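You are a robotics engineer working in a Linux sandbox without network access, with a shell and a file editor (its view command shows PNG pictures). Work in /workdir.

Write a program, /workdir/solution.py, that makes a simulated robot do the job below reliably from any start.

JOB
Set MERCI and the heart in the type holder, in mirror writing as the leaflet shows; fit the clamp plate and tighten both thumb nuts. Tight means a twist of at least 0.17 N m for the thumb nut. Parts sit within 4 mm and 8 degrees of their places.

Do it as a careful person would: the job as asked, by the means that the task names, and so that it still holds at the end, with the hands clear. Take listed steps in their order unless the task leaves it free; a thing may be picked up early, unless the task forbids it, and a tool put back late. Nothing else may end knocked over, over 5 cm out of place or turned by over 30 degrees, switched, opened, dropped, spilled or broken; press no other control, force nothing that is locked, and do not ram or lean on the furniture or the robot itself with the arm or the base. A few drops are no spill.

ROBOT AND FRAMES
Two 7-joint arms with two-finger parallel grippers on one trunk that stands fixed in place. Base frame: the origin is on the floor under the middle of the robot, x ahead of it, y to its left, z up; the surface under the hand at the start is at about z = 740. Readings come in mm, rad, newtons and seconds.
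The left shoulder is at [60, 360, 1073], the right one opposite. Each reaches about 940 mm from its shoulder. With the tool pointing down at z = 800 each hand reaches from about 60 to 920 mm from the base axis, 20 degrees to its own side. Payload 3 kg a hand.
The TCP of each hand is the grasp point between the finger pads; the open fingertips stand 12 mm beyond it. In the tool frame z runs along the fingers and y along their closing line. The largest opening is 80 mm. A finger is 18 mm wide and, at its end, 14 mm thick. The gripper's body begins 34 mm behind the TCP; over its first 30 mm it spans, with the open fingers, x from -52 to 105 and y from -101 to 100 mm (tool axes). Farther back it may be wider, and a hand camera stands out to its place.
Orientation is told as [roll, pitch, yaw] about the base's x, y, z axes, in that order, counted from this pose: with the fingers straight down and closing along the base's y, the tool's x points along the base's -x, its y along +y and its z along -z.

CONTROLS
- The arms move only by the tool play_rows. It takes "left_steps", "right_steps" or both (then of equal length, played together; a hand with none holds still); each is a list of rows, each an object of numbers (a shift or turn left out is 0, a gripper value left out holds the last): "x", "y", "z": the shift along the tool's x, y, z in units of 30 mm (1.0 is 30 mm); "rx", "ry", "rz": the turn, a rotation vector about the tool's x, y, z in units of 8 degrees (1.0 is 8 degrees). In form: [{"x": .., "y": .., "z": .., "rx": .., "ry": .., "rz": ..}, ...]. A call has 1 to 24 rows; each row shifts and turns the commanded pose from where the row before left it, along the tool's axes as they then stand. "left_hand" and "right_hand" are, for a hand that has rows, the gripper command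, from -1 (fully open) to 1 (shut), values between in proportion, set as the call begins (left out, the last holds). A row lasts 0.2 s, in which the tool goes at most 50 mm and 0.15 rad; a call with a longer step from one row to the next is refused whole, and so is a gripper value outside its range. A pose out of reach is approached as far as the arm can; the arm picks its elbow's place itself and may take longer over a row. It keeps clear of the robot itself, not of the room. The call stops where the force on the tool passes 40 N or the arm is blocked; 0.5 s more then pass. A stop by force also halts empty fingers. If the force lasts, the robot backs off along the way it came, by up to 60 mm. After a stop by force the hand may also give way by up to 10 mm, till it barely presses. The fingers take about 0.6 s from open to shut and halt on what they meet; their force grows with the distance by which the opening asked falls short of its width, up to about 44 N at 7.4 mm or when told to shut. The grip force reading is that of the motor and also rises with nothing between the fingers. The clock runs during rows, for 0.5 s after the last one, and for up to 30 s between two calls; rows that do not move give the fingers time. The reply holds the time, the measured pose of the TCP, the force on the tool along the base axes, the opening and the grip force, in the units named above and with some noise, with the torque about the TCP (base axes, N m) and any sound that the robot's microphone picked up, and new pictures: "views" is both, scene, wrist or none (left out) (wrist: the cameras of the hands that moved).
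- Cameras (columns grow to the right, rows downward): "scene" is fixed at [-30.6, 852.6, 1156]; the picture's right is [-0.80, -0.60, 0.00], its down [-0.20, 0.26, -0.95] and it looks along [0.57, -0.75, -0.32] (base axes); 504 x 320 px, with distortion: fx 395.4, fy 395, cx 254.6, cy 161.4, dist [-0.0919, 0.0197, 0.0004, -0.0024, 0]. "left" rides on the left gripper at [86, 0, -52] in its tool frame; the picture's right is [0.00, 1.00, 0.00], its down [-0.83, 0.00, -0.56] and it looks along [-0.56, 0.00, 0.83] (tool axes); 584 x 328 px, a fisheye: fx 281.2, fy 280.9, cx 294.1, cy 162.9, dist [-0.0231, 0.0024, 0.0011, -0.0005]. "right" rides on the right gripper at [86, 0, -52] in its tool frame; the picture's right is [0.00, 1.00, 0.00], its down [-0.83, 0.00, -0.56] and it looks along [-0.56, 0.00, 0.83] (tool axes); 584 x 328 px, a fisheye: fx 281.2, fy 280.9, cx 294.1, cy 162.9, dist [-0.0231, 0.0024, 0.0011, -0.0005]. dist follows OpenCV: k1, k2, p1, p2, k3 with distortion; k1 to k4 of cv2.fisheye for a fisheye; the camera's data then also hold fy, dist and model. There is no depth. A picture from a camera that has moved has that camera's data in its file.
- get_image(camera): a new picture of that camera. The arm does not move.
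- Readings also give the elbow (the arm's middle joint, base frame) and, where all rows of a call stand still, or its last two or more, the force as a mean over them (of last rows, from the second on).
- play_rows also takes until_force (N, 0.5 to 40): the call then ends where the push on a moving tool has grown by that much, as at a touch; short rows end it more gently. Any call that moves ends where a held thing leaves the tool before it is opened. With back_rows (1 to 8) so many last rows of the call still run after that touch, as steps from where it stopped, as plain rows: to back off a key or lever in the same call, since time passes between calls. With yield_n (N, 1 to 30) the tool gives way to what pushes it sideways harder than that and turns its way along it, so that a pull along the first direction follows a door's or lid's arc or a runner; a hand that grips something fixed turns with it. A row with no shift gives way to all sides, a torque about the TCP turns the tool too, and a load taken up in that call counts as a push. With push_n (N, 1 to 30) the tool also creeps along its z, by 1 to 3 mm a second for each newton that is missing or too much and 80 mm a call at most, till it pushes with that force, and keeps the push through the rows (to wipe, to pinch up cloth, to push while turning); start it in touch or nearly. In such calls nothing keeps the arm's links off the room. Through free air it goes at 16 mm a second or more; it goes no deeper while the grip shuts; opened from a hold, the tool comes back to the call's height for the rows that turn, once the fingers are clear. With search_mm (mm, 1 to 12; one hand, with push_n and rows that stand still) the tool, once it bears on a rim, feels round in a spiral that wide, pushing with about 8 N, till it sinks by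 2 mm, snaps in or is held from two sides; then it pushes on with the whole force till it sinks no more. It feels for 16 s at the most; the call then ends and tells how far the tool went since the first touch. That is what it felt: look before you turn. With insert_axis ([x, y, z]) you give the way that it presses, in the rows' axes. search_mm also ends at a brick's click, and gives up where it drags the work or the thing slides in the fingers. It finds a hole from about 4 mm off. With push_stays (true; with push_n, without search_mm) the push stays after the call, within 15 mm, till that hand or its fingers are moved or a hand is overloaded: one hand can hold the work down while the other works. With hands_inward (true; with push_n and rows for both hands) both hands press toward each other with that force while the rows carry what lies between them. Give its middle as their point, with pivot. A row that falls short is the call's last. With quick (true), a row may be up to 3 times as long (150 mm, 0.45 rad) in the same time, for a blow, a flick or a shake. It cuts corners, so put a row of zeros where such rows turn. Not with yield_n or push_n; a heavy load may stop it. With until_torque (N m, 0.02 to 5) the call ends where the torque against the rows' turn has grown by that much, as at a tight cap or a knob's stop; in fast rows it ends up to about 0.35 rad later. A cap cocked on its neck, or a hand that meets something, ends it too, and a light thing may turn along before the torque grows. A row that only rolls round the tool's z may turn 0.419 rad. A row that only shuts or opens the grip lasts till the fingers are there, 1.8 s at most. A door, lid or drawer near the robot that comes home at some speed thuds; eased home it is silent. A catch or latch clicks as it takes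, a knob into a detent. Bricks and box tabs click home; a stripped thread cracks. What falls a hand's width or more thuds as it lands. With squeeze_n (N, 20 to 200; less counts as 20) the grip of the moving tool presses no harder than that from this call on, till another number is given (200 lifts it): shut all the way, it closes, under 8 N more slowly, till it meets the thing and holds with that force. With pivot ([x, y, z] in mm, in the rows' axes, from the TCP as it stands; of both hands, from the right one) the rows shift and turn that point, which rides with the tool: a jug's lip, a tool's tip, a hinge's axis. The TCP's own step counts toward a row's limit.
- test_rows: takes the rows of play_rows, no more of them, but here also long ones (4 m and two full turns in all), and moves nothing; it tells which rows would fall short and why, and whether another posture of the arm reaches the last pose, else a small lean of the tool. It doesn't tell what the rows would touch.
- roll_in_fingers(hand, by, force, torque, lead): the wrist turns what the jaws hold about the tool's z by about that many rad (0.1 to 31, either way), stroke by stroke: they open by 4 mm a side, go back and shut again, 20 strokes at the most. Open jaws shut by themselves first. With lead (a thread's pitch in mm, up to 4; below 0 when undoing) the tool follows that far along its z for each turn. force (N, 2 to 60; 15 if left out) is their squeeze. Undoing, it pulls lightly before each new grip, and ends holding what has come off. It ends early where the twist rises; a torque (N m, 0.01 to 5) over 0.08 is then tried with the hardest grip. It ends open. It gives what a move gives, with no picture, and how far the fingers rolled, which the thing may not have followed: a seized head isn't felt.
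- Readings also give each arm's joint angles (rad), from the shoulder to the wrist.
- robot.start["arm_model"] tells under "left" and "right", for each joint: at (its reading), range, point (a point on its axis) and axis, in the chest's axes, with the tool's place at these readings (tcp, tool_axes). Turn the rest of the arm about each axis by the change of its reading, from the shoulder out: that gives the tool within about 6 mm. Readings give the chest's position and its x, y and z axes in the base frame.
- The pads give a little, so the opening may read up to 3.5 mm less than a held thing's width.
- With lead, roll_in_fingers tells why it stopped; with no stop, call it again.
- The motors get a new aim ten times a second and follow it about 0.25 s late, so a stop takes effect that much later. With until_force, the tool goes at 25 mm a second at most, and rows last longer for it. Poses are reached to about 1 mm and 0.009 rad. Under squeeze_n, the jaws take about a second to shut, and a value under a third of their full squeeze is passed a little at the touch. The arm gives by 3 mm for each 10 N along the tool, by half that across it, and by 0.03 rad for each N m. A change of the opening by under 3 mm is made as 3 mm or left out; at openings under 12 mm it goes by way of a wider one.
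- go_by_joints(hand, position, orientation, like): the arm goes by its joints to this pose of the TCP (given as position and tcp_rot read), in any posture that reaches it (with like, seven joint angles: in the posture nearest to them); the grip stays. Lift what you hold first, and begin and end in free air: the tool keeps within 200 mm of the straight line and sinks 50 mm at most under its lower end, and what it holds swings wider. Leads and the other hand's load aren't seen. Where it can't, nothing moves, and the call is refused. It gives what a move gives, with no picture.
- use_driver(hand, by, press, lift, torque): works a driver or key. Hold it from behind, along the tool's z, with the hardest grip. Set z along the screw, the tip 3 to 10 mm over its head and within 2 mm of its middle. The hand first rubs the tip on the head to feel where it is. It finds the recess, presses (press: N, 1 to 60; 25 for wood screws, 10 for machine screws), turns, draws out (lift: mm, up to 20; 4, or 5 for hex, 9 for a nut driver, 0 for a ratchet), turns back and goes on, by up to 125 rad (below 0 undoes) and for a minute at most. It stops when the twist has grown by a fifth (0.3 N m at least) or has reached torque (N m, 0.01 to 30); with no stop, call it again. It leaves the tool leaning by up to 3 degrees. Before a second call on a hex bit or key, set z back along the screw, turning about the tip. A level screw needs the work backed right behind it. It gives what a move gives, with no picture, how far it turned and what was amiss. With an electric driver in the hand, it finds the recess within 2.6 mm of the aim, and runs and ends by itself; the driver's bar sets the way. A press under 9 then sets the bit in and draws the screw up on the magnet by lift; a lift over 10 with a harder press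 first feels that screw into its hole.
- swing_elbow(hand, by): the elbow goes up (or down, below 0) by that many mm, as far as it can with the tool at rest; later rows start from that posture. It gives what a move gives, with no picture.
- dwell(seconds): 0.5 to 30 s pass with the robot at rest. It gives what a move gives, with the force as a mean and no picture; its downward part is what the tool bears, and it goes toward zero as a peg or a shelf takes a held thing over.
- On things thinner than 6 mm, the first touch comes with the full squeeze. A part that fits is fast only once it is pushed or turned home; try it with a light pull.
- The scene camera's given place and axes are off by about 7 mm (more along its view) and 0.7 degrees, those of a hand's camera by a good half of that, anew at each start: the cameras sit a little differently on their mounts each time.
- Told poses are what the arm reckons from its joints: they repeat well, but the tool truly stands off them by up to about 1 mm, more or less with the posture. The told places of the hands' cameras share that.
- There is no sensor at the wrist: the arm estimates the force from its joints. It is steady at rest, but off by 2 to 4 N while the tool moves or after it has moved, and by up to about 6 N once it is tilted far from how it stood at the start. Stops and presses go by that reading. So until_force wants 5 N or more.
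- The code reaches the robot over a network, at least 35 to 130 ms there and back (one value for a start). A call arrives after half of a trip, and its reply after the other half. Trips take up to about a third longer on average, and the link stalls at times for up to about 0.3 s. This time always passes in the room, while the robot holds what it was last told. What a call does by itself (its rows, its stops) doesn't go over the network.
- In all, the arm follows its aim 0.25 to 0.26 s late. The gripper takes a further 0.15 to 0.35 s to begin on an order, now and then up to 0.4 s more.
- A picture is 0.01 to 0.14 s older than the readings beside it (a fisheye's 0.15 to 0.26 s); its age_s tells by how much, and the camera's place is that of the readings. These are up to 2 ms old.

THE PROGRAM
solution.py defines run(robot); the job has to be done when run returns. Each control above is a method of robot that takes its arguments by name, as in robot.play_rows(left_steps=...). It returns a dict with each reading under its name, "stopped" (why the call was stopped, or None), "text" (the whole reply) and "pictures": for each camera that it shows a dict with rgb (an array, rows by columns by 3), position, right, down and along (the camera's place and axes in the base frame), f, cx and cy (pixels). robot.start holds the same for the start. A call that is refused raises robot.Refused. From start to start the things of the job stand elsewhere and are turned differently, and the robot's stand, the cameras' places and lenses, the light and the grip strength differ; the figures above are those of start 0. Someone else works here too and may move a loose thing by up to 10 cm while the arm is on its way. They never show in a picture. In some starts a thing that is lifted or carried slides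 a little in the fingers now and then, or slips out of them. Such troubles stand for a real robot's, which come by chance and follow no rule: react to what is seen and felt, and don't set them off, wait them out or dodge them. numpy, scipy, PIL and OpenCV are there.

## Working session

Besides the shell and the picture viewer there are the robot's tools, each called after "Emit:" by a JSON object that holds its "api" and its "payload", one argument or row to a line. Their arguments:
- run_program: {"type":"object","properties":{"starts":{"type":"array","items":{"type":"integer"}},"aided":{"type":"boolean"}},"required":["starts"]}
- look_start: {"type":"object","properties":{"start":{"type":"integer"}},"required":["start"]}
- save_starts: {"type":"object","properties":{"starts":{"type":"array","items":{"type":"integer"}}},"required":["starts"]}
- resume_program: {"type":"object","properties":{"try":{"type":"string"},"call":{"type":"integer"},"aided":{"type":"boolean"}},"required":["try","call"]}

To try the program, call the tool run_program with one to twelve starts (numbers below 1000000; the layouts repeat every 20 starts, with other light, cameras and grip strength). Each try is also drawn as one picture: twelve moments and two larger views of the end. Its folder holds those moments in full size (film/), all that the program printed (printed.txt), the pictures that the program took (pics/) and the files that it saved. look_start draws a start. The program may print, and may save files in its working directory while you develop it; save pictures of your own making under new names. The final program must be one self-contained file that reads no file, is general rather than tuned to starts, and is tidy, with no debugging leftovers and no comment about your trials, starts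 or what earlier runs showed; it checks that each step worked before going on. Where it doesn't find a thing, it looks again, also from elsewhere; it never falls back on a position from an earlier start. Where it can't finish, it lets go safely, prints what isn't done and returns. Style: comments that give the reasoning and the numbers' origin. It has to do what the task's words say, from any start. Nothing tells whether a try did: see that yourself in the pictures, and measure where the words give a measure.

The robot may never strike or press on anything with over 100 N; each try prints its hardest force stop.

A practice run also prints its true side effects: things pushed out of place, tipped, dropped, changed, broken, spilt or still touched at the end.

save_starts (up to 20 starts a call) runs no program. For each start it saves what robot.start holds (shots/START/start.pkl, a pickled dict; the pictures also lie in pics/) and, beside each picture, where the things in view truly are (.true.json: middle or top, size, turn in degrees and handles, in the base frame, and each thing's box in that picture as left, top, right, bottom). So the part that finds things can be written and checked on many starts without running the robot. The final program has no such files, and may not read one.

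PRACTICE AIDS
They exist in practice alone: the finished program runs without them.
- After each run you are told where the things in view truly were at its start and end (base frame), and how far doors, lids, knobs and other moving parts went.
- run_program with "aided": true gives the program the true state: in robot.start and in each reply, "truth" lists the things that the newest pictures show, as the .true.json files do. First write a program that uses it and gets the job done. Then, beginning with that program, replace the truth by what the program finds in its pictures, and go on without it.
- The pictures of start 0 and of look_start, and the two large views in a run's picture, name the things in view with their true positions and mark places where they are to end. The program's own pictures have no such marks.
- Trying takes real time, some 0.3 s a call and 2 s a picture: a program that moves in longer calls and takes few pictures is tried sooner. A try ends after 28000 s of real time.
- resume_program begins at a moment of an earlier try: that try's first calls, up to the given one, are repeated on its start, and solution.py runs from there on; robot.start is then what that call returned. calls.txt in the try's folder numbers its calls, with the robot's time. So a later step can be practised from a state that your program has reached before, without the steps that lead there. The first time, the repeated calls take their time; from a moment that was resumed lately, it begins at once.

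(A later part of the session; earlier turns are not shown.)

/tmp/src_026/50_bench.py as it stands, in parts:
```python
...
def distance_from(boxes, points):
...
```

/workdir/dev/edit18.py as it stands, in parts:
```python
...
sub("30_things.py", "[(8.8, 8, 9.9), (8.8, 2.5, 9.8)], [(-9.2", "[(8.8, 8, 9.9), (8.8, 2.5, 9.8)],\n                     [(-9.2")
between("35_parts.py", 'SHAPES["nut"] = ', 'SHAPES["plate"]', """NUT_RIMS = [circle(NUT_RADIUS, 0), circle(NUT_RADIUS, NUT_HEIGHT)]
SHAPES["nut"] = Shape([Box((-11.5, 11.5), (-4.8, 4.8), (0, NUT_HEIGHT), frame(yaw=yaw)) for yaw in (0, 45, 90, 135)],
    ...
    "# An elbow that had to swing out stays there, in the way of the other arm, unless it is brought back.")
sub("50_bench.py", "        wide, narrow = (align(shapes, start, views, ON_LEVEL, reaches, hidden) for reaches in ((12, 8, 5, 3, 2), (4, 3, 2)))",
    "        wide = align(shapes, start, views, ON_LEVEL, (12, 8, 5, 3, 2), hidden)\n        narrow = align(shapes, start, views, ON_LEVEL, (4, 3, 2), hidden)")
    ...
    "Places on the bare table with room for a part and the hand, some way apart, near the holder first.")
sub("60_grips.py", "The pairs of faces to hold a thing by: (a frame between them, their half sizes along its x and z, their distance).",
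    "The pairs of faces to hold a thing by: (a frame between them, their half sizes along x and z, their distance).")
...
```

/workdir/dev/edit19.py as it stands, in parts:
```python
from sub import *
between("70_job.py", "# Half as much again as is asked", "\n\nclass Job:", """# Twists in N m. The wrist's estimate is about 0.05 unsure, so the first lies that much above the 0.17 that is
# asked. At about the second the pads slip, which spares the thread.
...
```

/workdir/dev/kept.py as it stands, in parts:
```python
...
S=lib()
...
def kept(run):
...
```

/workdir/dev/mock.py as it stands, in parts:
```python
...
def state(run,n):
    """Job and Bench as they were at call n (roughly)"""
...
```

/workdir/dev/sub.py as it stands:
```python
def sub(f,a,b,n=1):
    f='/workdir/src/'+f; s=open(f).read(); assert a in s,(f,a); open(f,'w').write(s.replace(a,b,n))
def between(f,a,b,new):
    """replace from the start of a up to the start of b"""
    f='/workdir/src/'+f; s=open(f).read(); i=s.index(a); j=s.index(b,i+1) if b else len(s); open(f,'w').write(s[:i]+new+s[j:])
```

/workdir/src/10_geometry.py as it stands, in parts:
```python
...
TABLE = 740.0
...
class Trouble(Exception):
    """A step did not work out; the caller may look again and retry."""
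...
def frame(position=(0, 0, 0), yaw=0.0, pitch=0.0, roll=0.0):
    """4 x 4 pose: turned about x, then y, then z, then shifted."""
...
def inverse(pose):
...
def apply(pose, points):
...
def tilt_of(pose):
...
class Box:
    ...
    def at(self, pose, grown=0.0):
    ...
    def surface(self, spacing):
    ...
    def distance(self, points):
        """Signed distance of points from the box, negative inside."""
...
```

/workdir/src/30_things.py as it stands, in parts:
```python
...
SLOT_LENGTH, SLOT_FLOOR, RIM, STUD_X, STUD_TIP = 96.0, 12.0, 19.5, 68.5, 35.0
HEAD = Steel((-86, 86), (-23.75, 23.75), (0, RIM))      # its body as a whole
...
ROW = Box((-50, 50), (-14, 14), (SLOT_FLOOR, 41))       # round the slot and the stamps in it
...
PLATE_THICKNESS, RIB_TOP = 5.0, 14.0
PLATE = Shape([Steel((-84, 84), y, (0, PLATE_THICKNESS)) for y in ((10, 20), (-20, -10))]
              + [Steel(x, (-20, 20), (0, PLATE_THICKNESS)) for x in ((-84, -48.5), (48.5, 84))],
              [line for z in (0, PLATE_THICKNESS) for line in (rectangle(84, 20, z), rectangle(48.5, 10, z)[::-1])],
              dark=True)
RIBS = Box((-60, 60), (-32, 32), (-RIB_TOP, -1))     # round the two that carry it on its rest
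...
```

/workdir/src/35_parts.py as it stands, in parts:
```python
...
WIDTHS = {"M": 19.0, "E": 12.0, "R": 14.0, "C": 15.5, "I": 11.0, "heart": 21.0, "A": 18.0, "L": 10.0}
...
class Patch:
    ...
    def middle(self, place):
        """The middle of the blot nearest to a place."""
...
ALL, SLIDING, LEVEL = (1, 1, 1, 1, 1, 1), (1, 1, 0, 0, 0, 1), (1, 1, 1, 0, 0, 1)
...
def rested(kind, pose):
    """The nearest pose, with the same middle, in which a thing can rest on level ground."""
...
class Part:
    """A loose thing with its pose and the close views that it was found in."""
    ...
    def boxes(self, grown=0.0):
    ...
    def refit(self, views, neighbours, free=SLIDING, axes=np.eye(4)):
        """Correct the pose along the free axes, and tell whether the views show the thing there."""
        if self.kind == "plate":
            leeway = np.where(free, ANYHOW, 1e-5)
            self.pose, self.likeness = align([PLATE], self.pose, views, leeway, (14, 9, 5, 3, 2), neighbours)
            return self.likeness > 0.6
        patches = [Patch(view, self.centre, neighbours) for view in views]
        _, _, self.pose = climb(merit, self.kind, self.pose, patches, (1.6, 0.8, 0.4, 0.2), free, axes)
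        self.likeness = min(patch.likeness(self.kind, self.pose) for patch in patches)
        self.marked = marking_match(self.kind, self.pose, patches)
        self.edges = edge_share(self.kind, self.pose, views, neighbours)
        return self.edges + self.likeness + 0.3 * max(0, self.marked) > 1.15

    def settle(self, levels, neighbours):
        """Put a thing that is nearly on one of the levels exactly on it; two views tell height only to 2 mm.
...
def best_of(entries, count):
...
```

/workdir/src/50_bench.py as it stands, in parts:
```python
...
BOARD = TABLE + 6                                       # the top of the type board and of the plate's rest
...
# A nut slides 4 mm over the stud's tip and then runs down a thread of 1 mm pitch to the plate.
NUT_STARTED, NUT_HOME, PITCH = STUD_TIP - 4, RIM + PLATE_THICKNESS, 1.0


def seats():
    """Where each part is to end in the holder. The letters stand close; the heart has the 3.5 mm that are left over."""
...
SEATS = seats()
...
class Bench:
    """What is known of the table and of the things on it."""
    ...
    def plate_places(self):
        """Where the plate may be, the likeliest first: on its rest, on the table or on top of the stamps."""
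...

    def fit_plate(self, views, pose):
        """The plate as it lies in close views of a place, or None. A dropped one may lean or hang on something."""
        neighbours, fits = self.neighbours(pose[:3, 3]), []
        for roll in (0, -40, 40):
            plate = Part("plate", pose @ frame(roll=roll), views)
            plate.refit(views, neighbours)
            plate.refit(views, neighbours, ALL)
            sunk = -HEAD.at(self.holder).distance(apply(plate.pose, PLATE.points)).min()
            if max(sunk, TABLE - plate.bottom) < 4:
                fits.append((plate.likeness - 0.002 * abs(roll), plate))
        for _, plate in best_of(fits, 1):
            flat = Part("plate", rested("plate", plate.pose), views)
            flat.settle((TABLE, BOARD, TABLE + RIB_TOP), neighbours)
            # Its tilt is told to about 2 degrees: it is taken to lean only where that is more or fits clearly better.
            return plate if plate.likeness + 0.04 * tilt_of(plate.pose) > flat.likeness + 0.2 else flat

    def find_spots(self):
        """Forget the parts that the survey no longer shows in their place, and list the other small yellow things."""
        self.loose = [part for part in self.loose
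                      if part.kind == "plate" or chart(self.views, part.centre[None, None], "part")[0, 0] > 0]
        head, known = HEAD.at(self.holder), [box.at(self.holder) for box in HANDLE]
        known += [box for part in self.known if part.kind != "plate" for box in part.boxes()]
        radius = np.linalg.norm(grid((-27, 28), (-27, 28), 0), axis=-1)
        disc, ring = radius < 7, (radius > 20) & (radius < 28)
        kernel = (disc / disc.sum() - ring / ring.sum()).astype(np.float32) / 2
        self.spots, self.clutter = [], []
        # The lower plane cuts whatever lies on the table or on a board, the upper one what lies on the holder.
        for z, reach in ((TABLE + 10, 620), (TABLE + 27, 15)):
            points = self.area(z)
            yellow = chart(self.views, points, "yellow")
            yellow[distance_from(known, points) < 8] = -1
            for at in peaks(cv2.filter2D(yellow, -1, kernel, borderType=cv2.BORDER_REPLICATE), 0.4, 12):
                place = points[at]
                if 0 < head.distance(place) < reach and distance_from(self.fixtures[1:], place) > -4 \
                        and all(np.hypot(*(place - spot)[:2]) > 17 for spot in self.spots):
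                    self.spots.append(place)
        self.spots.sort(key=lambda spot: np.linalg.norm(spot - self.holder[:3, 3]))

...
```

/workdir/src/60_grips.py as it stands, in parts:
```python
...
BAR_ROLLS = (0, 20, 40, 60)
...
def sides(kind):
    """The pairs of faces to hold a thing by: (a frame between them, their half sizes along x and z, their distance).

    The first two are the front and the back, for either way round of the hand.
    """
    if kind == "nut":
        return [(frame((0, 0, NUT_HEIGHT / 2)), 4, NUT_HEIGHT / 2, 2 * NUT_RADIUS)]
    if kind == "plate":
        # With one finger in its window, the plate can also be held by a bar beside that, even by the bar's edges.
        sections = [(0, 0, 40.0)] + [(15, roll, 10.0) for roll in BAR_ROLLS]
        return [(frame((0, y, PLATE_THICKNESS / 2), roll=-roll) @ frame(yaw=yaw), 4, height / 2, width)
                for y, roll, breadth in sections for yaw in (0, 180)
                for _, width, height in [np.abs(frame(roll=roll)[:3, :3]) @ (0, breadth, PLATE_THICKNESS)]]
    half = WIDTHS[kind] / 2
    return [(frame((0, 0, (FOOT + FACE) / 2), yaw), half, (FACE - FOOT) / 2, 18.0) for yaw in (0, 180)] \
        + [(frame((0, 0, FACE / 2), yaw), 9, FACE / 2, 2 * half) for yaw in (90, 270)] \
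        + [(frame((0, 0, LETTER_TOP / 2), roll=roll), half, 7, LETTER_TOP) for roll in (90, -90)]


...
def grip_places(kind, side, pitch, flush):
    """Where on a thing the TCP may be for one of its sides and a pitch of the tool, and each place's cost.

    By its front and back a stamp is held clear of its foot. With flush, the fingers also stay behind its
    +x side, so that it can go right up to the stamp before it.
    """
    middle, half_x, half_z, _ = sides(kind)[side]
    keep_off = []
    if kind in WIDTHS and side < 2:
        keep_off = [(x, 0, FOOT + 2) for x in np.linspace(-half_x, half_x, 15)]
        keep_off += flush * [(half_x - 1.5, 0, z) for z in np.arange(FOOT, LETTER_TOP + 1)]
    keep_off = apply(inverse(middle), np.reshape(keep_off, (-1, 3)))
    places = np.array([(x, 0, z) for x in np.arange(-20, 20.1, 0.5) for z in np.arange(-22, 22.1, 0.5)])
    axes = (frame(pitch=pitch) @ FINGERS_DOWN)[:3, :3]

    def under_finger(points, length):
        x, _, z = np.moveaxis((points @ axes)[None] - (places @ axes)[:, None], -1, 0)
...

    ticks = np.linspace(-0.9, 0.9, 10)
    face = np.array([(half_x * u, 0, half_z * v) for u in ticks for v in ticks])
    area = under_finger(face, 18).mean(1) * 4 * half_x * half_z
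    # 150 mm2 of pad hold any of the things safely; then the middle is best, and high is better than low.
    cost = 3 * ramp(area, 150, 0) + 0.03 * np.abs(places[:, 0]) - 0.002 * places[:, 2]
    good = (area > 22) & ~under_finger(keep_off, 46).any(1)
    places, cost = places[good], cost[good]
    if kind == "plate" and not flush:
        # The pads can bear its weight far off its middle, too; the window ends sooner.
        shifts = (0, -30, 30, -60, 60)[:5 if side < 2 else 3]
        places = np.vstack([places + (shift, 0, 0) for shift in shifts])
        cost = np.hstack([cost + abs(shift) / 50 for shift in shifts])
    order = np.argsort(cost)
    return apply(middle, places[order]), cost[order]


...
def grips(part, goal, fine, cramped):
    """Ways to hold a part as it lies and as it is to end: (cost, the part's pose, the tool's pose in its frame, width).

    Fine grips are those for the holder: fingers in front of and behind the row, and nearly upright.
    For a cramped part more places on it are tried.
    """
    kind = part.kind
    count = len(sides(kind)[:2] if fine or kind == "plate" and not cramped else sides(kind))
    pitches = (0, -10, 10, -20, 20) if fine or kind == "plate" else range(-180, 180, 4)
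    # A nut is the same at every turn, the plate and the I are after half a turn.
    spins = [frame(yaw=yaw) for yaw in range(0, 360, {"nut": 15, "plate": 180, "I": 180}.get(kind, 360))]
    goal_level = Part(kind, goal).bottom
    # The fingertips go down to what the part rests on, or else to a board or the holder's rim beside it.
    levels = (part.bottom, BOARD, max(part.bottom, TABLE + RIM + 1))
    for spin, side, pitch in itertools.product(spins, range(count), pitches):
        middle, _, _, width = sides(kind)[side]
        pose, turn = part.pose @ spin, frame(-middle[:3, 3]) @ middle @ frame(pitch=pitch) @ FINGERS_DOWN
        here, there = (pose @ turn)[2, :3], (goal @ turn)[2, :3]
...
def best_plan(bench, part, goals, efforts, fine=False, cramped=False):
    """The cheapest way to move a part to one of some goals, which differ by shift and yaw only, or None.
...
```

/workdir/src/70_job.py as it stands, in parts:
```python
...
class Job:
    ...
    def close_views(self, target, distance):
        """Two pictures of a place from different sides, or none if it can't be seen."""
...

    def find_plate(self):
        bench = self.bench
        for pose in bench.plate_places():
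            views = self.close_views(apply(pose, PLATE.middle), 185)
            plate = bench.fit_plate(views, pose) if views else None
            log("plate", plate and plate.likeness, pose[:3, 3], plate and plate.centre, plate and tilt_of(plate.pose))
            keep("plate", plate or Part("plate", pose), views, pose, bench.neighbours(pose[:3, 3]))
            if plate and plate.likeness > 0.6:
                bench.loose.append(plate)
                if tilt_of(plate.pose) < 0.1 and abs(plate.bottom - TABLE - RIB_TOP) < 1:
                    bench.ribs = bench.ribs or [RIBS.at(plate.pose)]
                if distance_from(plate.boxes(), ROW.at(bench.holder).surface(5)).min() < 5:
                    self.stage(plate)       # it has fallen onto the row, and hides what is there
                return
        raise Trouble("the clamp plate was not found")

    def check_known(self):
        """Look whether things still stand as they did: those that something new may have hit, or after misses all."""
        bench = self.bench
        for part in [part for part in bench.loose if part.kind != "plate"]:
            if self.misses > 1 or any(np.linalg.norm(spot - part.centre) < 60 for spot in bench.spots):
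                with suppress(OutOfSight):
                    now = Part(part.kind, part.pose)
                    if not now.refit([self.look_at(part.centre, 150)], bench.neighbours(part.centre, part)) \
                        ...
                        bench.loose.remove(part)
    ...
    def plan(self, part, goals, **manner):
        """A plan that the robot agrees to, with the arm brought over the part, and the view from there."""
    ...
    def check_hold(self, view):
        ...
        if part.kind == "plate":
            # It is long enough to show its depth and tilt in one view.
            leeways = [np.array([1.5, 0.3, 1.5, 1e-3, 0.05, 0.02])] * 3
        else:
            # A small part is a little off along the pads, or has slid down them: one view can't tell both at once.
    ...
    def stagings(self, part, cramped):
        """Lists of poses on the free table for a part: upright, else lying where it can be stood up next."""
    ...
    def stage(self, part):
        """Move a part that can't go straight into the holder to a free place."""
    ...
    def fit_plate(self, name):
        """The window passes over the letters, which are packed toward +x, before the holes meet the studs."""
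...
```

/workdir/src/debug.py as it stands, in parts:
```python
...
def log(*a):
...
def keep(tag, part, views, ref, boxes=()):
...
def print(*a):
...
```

```bash
cd /workdir/dev && cat > e1.py <<'EOF'
from sub import *
between('50_bench.py','    def fit_plate(self, views, pose):','    def find_spots','''    def fit_plate(self, views, pose):
        """The plate as it lies in close views of a place, or None. A dropped one may lean or hang on something."""
        neighbours, fits = self.neighbours(pose[:3, 3]), []
        others = [(frame((0, 0, TABLE + z - pose[2, 3])) @ pose, y, roll)
                  for z, y, roll in itertools.product((10, 24, 38), (0, -10, 10), (0, -40, 40))]
        for start, y, roll in [(pose, 0, 0)] + others:
            plate = Part("plate", start @ frame((0, y, 0), roll=roll), views)
            plate.refit(views, neighbours)
            plate.refit(views, neighbours, ALL)
            sunk = -HEAD.at(self.holder).distance(apply(plate.pose, PLATE.points)).min()
            if max(sunk, TABLE - plate.bottom) < 4:
                fits.append((plate.likeness, plate))
                if plate.likeness > PLAINLY:
                    break
        for _, plate in best_of(fits, 1):
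            flat = Part("plate", rested("plate", plate.pose), views)
            flat.settle((TABLE, BOARD, TABLE + RIB_TOP), neighbours)
            # Its tilt is told to about 2 degrees: it is taken to lean only where that is more or fits clearly better.
            return plate if plate.likeness + 0.04 * tilt_of(plate.pose) > flat.likeness + 0.2 else flat

''')
sub('50_bench.py','''NUT_STARTED, NUT_HOME, PITCH = STUD_TIP - 4, RIM + PLATE_THICKNESS, 1.0
''','''NUT_STARTED, NUT_HOME, PITCH = STUD_TIP - 4, RIM + PLATE_THICKNESS, 1.0
# More of the plate's edges than this show only where it truly is.
PLAINLY = 0.75
''')
sub('35_parts.py','''            return self.likeness > 0.6
''','''            # Against the holder's dark steel it loses up to half of its edges.
            touching = distance_from(neighbours, apply(self.pose, PLATE.points)).min() < 10
            return self.likeness > (0.33 if touching else 0.6)
''')
between('70_job.py','    def find_plate(self):','    def check_known','''    def find_plate(self):
        bench, plate = self.bench, Part("plate", None)
        for pose in bench.plate_places():
            views = plate.likeness < PLAINLY and self.close_views(apply(pose, PLATE.middle), 185)
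            if views and (fit := bench.fit_plate(views, pose)):
                log("plate", fit.likeness, pose[:3, 3], fit.centre, tilt_of(fit.pose))
                keep("plate", fit, views, pose, bench.neighbours(pose[:3, 3]))
                plate = max(plate, fit, key=lambda part: part.likeness)
        if plate.likeness < 0.5:
            raise Trouble("the clamp plate was not found")
        bench.loose.append(plate)
        if tilt_of(plate.pose) < 0.1 and abs(plate.bottom - TABLE - RIB_TOP) < 1:
            bench.ribs = bench.ribs or [RIBS.at(plate.pose)]
        if distance_from(plate.boxes(), ROW.at(bench.holder).surface(5)).min() < 5:
            self.stage(plate)       # it has fallen onto the row, and hides what is there

''')
EOF
python3 e1.py && cd .. && ./build.sh && cd dev && cat > t82.py <<'EOF'
from mock import *
import glob
part=int(sys.argv[1]); i=0
runs=[d.split('/')[-1] for p in sys.argv[2:] for d in sorted(glob.glob('/workdir/runs/%s*'%p))]
for run in runs:
  K=kept(run)
  B=S.Bench.__new__(S.Bench); B.loose=[]; B.fitted={}
  n=0
  for k in K:
    if k['tag']=='holder': B.holder=k['ref']
    if k['tag']!='plate' or not k['views']: continue
    n+=1
    if n>5: break
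    i+=1
    if i%2!=part: continue
    t0=time.time()
    V=k['V']; T=[t for v in V for t in v.truth or [] if 'clamp plate' in t['name']]
    B.neighbours=lambda place: k['B'][:-1]+[S.HEAD.at(B.holder)] if k['B'] and S.HEAD.at(B.holder).distance(place)<80 else k['B']
    p=B.fit_plate(V,k['ref'])
    ok=T and p and np.linalg.norm(p.centre-T[0]['centre'])<4.5 and abs(S.tilt_of(p.pose)-(T[0].get('tilt') or 0))%180<6
    if not (ok and p.likeness>0.75): print(run,k['n'],'OK ' if ok else 'BAD',p and '%.2f'%p.likeness,'off holder %.0f'%np.hypot(*(k['ref'][:2,3]-B.holder[:2,3])),'ref-truth',T and k['ref'][:3,3]-T[0]['centre'],T and T[0].get('tilt'),'fit-truth',T and p and p.centre-T[0]['centre'],p and '%.1f'%S.tilt_of(p.pose),'%.1fs'%(time.time()-t0))
    else: print('.',end='')
EOF
(python3 t82.py 0 042 043 044 038 > /tmp/a0.txt 2>&1 &  python3 t82.py 1 042 043 044 038 > /tmp/a1.txt 2>&1; wait); cat /tmp/a0.txt /tmp/a1.txt
```

```text
2315 solution.py
.........042_start77 260 OK  0.69 off holder 3 ref-truth [  5.   0. -36.] 46 fit-truth [-0.9 -0.7 -1.2] 47.0 2.0s
042_start77 269 BAD 0.35 off holder 562 ref-truth [ -22. -558.  -22.] 46 fit-truth [ -26.4 -558.2  -22.4] 39.6 2.1s
...042_start79 294 OK  0.73 off holder 45 ref-truth [-2.  0. -2.] 0 fit-truth [-1.9  0.3  0.5] 0.0 3.0s
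...............044_start81 363 OK  0.58 off holder 7 ref-truth [  0.   9. -22.] 46 fit-truth [-0.2  0.1 -2.4] 47.0 2.0s
044_start81 371 BAD 0.44 off holder 10 ref-truth [-15.  15.   5.] 46 fit-truth [-8.8 -0.6 -4.2] 39.1 2.0s
........044_start85 281 OK  0.60 off holder 29 ref-truth [-1. -1. -7.] 13 fit-truth [-0.6 -0.  -0.8] 11.5 2.7s
044_start85 289 OK  0.55 off holder 32 ref-truth [-22.  -4.  20.] 13 fit-truth [-1.3  0.4  0.1] 13.6 2.7s
............042_start75 316 BAD 0.53 off holder 2 ref-truth [48.  3. 12.] 0 fit-truth [42.7  0.7 19.5] 8.7 2.6s
042_start75 358 BAD 0.56 off holder 2 ref-truth [48.  3. 12.] 0 fit-truth [42.6  2.1 19.3] 9.0 2.6s
...042_start77 256 OK  0.71 off holder 5 ref-truth [  2.   0. -22.] 46 fit-truth [-1.1 -0.2 -1.3] 46.9 2.0s
042_start77 264 OK  0.71 off holder 7 ref-truth [-1.  0.  5.] 46 fit-truth [-1.2 -0.5 -1.1] 47.3 2.0s
....................044_start81 367 BAD 0.43 off holder 8 ref-truth [  0.   6. -36.] 46 fit-truth [ -2.6   5.5 -10.1] 8.0 1.9s
044_start81 408 OK  0.55 off holder 4 ref-truth [ -3.   9. -22.] 46 fit-truth [-0.1  0.3 -2.4] 47.0 1.9s
........044_start85 285 OK  0.50 off holder 31 ref-truth [  8.  -1. -21.] 13 fit-truth [-1.   0.4 -0. ] 8.6 2.7s
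044_start85 327 OK  0.57 off holder 25 ref-truth [-1. -4. -7.] 13 fit-truth [-0.9  0.1 -0.4] 12.4 2.7s
........
```

```bash
cd /workdir/dev && cat > e2.py <<'EOF'
from sub import *
between('60_grips.py','        # With one finger in its window','    half = WIDTHS[kind] / 2','''        # With one finger in its window, the plate can also be held by a bar, even by the bar's edges, or by an end.
        sections = [(0, 0, 40.0)] + [(15, roll, 10.0) for roll in BAR_ROLLS]
        return [(frame((0, y, PLATE_THICKNESS / 2), roll=-roll) @ frame(yaw=yaw), 4, height / 2, width)
                for y, roll, breadth in sections for yaw in (0, 180)
                for _, width, height in [np.abs(frame(roll=roll)[:3, :3]) @ (0, breadth, PLATE_THICKNESS)]] \\
            + [(frame((66.25, 0, PLATE_THICKNESS / 2), yaw), 10, PLATE_THICKNESS / 2, 35.5) for yaw in (90, 270)]
''')
sub('60_grips.py','''    keep_off = []
    if kind in WIDTHS''','''    by_end = kind == "plate" and middle[0, 3] > 0
    keep_off = by_end * [(0, y, z) for y in (-20, -8.5, 8.5, 20) for z in (0, PLATE_THICKNESS)]
    if kind in WIDTHS''')
sub('60_grips.py','''    keep_off = by_end * [''','''    keep_off = int(by_end) * [''')
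sub('60_grips.py','''    if kind == "plate" and not flush:''','''    if kind == "plate" and not (flush or by_end):''')
sub('60_grips.py','''    pitches = (0, -10, 10, -20, 20) if fine or kind == "plate" else range(-180, 180, 4)
''','''    pitches = (0, -10, 10, -20, 20) if fine else range(-40, 41, 10) if kind == "plate" else range(-180, 180, 4)
''')
EOF
python3 e2.py && cd .. && ./build.sh && cd dev && cat > t83.py <<'EOF'
from mock import *
for run,n in [x.split(':') for x in sys.argv[1:]]:
    J,B,K=state(run,int(n))
    k=[k for k in K if k['tag']=='plate'][-1]
    k0=[k for k in K if k['tag']=='plate'][0]
    B.ribs=[S.RIBS.at(k0['pose'])]
    B.fitted={n:S.Part(n,B.holder@S.SEATS[n]) for n in S.WORD}
    P=B.fit_plate(k['V'],k['ref']); B.loose=[P]
    print(run,P.centre,'%.0f'%S.tilt_of(P.pose),'in holder',S.apply(S.inverse(B.holder),P.centre),'on row',S.distance_from(P.boxes(), S.ROW.at(B.holder).surface(5)).min())
    t=time.time()
    p=S.best_plan(B,P,[B.holder@S.SEATS['plate']@S.frame(yaw=y) for y in (0,180)],J.efforts,fine=True)
    if p: print('   fine',p.arm.side,p.pick,p.grip[:3,3])
    for cr in (False,True):
      for i,goals in enumerate(J.stagings(P,cr)):
        p=S.best_plan(B,P,goals,J.efforts,cramped=cr)
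        if p: print('  ',cr,i,(p.arm.side,p.pick,p.place,p.grip[:3,3],round(p.width,1)), '%.1fs'%(time.time()-t))
EOF
python3 t83.py 044_start84:296 044_start87:373 044_start82:240 044_start83:256 044_start81:363 044_start85:281
```

```text
2317 solution.py
044_start84 [376.   41.6 753. ] 37 in holder [ -9.8 -35.2  13. ] on row 3.901799689333814
   True 0 ('right', array([370.8, 108.1, 763.5,  -1.9, -17.1,  -0.1]), array([ 598.5, -322.8,  755.5,   -0. ,   20. ,    0. ]), array([66.2, -0.5, 15.5]), 35.5) 2.3s
   True 1 ('left', array([369.7, -24.5, 761.9,  -1.9,   2.9,  -0.1]), array([635.6, 318.8, 758.8,  -0. ,  20. ,   0. ]), array([66.2,  2. , 12. ]), 35.5) 2.9s
   True 2 ('left', array([369.7, -24.5, 761.9,  -1.9,   2.9,  -0.1]), array([632.4, 318.8, 763.3,  -0. ,   0. ,   0. ]), array([66.2,  2. , 12. ]), 35.5) 3.6s
   True 3 ('left', array([369.7, -24.5, 761.9,  -1.9,   2.9,  -0.1]), array([576. , 358.1, 765.1, -60. , -20. ,   0. ]), array([66.2,  2. , 12. ]), 35.5) 4.4s
044_start87 [228.1 -76.1 751.4] 34 in holder [ -6.8 -38.4  11.4] on row 6.331790205733371
   True 0 ('left', array([ 226.6, -142.5,  763.4, -175.2,   14.2,    0.8]), array([ 442.5,  -38.2,  755.5, -180. ,  -20. ,    0. ]), array([66.2,  0.5, 15.5]), 35.5) 2.1s
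   True 1 ('right', array([ 229.8, -142.3,  761.3,    4.5,    5.8,   -0.8]), array([440.6, -38.2, 758.8,  -0. ,  20. ,   0. ]), array([66.2,  2. , 12. ]), 35.5) 2.7s
   True 2 ('right', array([ 229.8, -142.3,  761.3,    4.5,    5.8,   -0.8]), array([437.4, -38.2, 763.3,  -0. ,   0. ,   0. ]), array([66.2,  2. , 12. ]), 35.5) 3.2s
   True 3 ('right', array([ 229.8, -142.3,  761.3,    4.5,    5.8,   -0.8]), array([533.8, 222.8, 765.1,  -0. , -20. ,   0. ]), array([66.2,  2. , 12. ]), 35.5) 3.8s
044_start82 [ 588.5 -123.4  760.4] 12 in holder [-3.6 30.9 20.4] on row -0.6503198546748272
   True 0 ('right', array([ 654.9, -119.4,  772.1,   95.5,    8. ,    1. ]), array([ 562.2, -238.5,  755.5,   90. ,   20. ,    0. ]), array([66.2,  0.5, 15.5]), 35.5) 3.4s
   True 1 ('right', array([ 523.2, -133.9,  772.3,  -85.3,   32. ,   -1.2]), array([ 687.8, -506.9,  760.7,  -90. ,    0. ,    0. ]), array([66.2,  2. , 14. ]), 35.5) 4.2s
   True 2 ('right', array([ 654.7, -117.3,  768.9,   95.9,   28. ,    1.1]), array([ 562.2, -243.6,  763.3,   90. ,    0. ,    0. ]), array([66.2,  2. , 12. ]), 35.5) 4.6s
   True 3 ('right', array([ 654.7, -117.3,  768.9,   95.9,   28. ,    1.1]), array([ 562.2, -246.2,  765.1,   90. ,  -20. ,    0. ]), array([66.2,  2. , 12. ]), 35.5) 4.8s
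044_start83 [ 458.7 -126.6  759.4] 13 in holder [-9.8 30.7 19.4] on row -1.2387213137975495
   True 0 ('left', array([469.5, -61.1, 771.6,  -7.2,  -7.1,  -0.5]), array([583.1, 346.6, 755.5, -60. , -20. ,   0. ]), array([66.2,  0.5, 15.5]), 35.5) 2.8s
   True 1 ('left', array([467.8, -60.8, 770.5,  -7.2,  -7.1,  -0.5]), array([560.9, 369.3, 760.7, -30. ,   0. ,  -0. ]), array([66.2,  2. , 14. ]), 35.5) 3.4s
   True 2 ('right', array([467.5, -60.8, 769.5,  -7.1, -17.1,  -0.5]), array([ 668.6, -421.2,  764.1,  -30. ,   10. ,   -0. ]), array([66.2,  2. , 13. ]), 35.5) 4.0s
   True 3 ('right', array([467.5, -60.8, 769.5,  -7.1, -17.1,  -0.5]), array([ 309.1, -127.8,  765.6,   -0. ,   30. ,   -0. ]), array([66.2,  2. , 13. ]), 35.5) 4.5s
044_start81 [561.8 -65.7 761.9] 10 in holder [ 5.2 -5.8 21.9] on row -2.198185451906897
044_start85 [ 637.4 -160.   760.2] 12 in holder [ 0.4 29.8 20.2] on row -1.4419704090507035
   True 0 ('right', array([ 571.5, -154.5,  774. ,   88.5,   31.5,    1.2]), array([ 768.8, -517.5,  755.5,   90. ,   20. ,    0. ]), array([66.2, -0.5, 15.5]), 35.5) 3.4s
   True 1 ('right', array([ 571.5, -153.3,  772.3,   88.5,   31.5,    1.2]), array([ 768.8, -512.2,  759.3,   90. ,   40. ,   -0. ]), array([66.2, -2. , 14. ]), 35.5) 4.6s
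   True 2 ('right', array([ 571.4, -157.6,  771.1,  -92.7,   28.5,   -1.2]), array([ 768.8, -513.4,  763.3,  -90. ,    0. ,    0. ]), array([66.2,  2. , 12. ]), 35.5) 4.9s
   True 3 ('right', array([ 571.4, -157.6,  771.1,   87.3,  -28.5,    1.2]), array([ 768.8, -510.8,  765.1,   90. ,   20. ,   -0. ]), array([66.2,  2. , 12. ]), 35.5) 5.2s
```

```bash
cd /workdir/dev && cat > e3.py <<'EOF'
from sub import *
sub('50_bench.py','''            sunk = -HEAD.at(self.holder).distance(apply(plate.pose, PLATE.points)).min()
''','''            sunk = -distance_from(neighbours, apply(plate.pose, PLATE.points)).min()
''')
sub('70_job.py','''            # It is long enough to show its depth and tilt in one view.
            leeways = [np.array([1.5, 0.3, 1.5, 1e-3, 0.05, 0.02])] * 3
''','''            # It is long enough to show its depth, and how far an end hangs down, in one view.
            leeways = [np.r_[1.5, 0.3, 1.5, 1e-3 + 0.05 * np.abs(plan.grip[1, :2]), 0.02]] * 3
''')
EOF
python3 e3.py && cd .. && ./build.sh && cd dev && python3 t83.py 044_start81:363 044_start81:408 042_start77:256 042_start77:264 044_start80:370; python3 pick.py 044_81:plate:363
```

```text
2317 solution.py
044_start81 [561.8 -65.7 761.9] 10 in holder [ 5.2 -5.8 21.9] on row -2.198185451906897
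044_start81 [562.  -69.2 778.7] 42 in holder [ 5.  -9.3 38.7] on row -1.3799121935829957
   True 0 ('left', array([500.3, -94.7, 788.6, -74.6,  21.5,   0.1]), array([624.8, 277.5, 755.5, -90. , -20. ,   0. ]), array([66.2, -0.5, 15.5]), 35.5) 2.3s
   True 1 ('left', array([559.8, -61.2, 796.1,  15.3,  -0.1,  21.5]), array([691. , 291.1, 762.3,   0. ,   0. ,   0. ]), array([ 0. , 17.7, 10. ]), np.float64(11.1)) 3.0s
   True 2 ('left', array([559.1, -58.5, 795.6,  15.3,  -0.1,   1.5]), array([691. , 288.5, 771.4,   0. ,   0. ,   0. ]), array([ 0. , 19.5,  7.9]), np.float64(10.9)) 3.3s
   True 3 ('left', array([558.5, -56.4, 794.8,  15.3,  -0.1, -18.5]), array([691. , 284.5, 778.1,   0. ,   0. ,   0. ]), array([ 0. , 20.6,  5.8]), np.float64(9.3)) 4.4s
042_start77 [390.9  66.8 774.6] 47 in holder [ 2.8 -6.8 34.6] on row -2.3063936812957233
   True 1 ('left', array([392.3,  97.1, 796.3, -68.8,  26.6,  30.4]), array([568.2, 538. , 766.3, -60. ,  30. ,   0. ]), array([-30. ,  19.1,  13.8]), np.float64(11.1)) 2.6s
   True 2 ('right', array([400.3,  67.9, 792.5,  96.5,  -0.1,  -6.9]), array([ 627.5, -287. ,  771.4,   90. ,    0. ,    0. ]), array([ 0. , 19.5,  7.9]), np.float64(10.9)) 3.3s
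   True 3 ('right', array([402.6,  68.1, 791.9,  96.5,  -0.1,  13.1]), array([ 623.5, -287. ,  778.1,   90. ,    0. ,    0. ]), array([ 0. , 20.6,  5.8]), np.float64(9.3)) 4.7s
042_start77 [390.8  66.5 774.9] 47 in holder [ 3.1 -6.9 34.9] on row -2.0470733880347143
   True 1 ('left', array([391.7,  96.8, 797. , -68.5,  26.4,  30.8]), array([568.2, 538. , 766.8, -60. ,  30. ,   0. ]), array([-30. ,  19.3,  14.2]), np.float64(11.1)) 2.6s
   True 2 ('right', array([400. ,  67.6, 792.8,  96.6,  -0.1,  -7.3]), array([ 627.5, -287. ,  771.4,   90. ,    0. ,    0. ]), array([ 0. , 19.5,  7.9]), np.float64(10.9)) 3.2s
   True 3 ('right', array([402.3,  67.8, 792.2,  96.6,  -0.1,  12.7]), array([ 623.5, -287. ,  778.1,   90. ,    0. ,    0. ]), array([ 0. , 20.6,  5.8]), np.float64(9.3)) 4.7s
044_start80 [421.1  88.9 774.6] 47 in holder [ 7.5 10.7 34.6] on row -2.2605026371077104
   True 0 ('left', array([ 484.3,   67. ,  783.5, -101.4,   27.3,   -0.3]), array([700.2, 418.5, 755.5, -90. , -20. ,   0. ]), array([66.2,  0.5, 15.5]), 35.5) 2.0s
   True 1 ('left', array([ 485. ,   70.5,  782.2, -101.3,    7.3,   -0.3]), array([700.2, 416.6, 758.8, -90. , -20. ,   0. ]), array([66.2,  2. , 12. ]), 35.5) 3.1s
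   True 2 ('left', array([452.4,  92.2, 792.4, -11.2,   0.3,   7.3]), array([664. , 429.5, 771.4,   0. ,   0. ,   0. ]), array([30. , 19.5,  7.9]), np.float64(10.9)) 4.3s
   True 3 ('left', array([ 485. ,   70.5,  782.2, -101.3,    7.3,   -0.3]), array([700.2, 410.8, 765.1, -90. ,  20. ,   0. ]), array([66.2,  2. , 12. ]), 35.5) 5.3s
```

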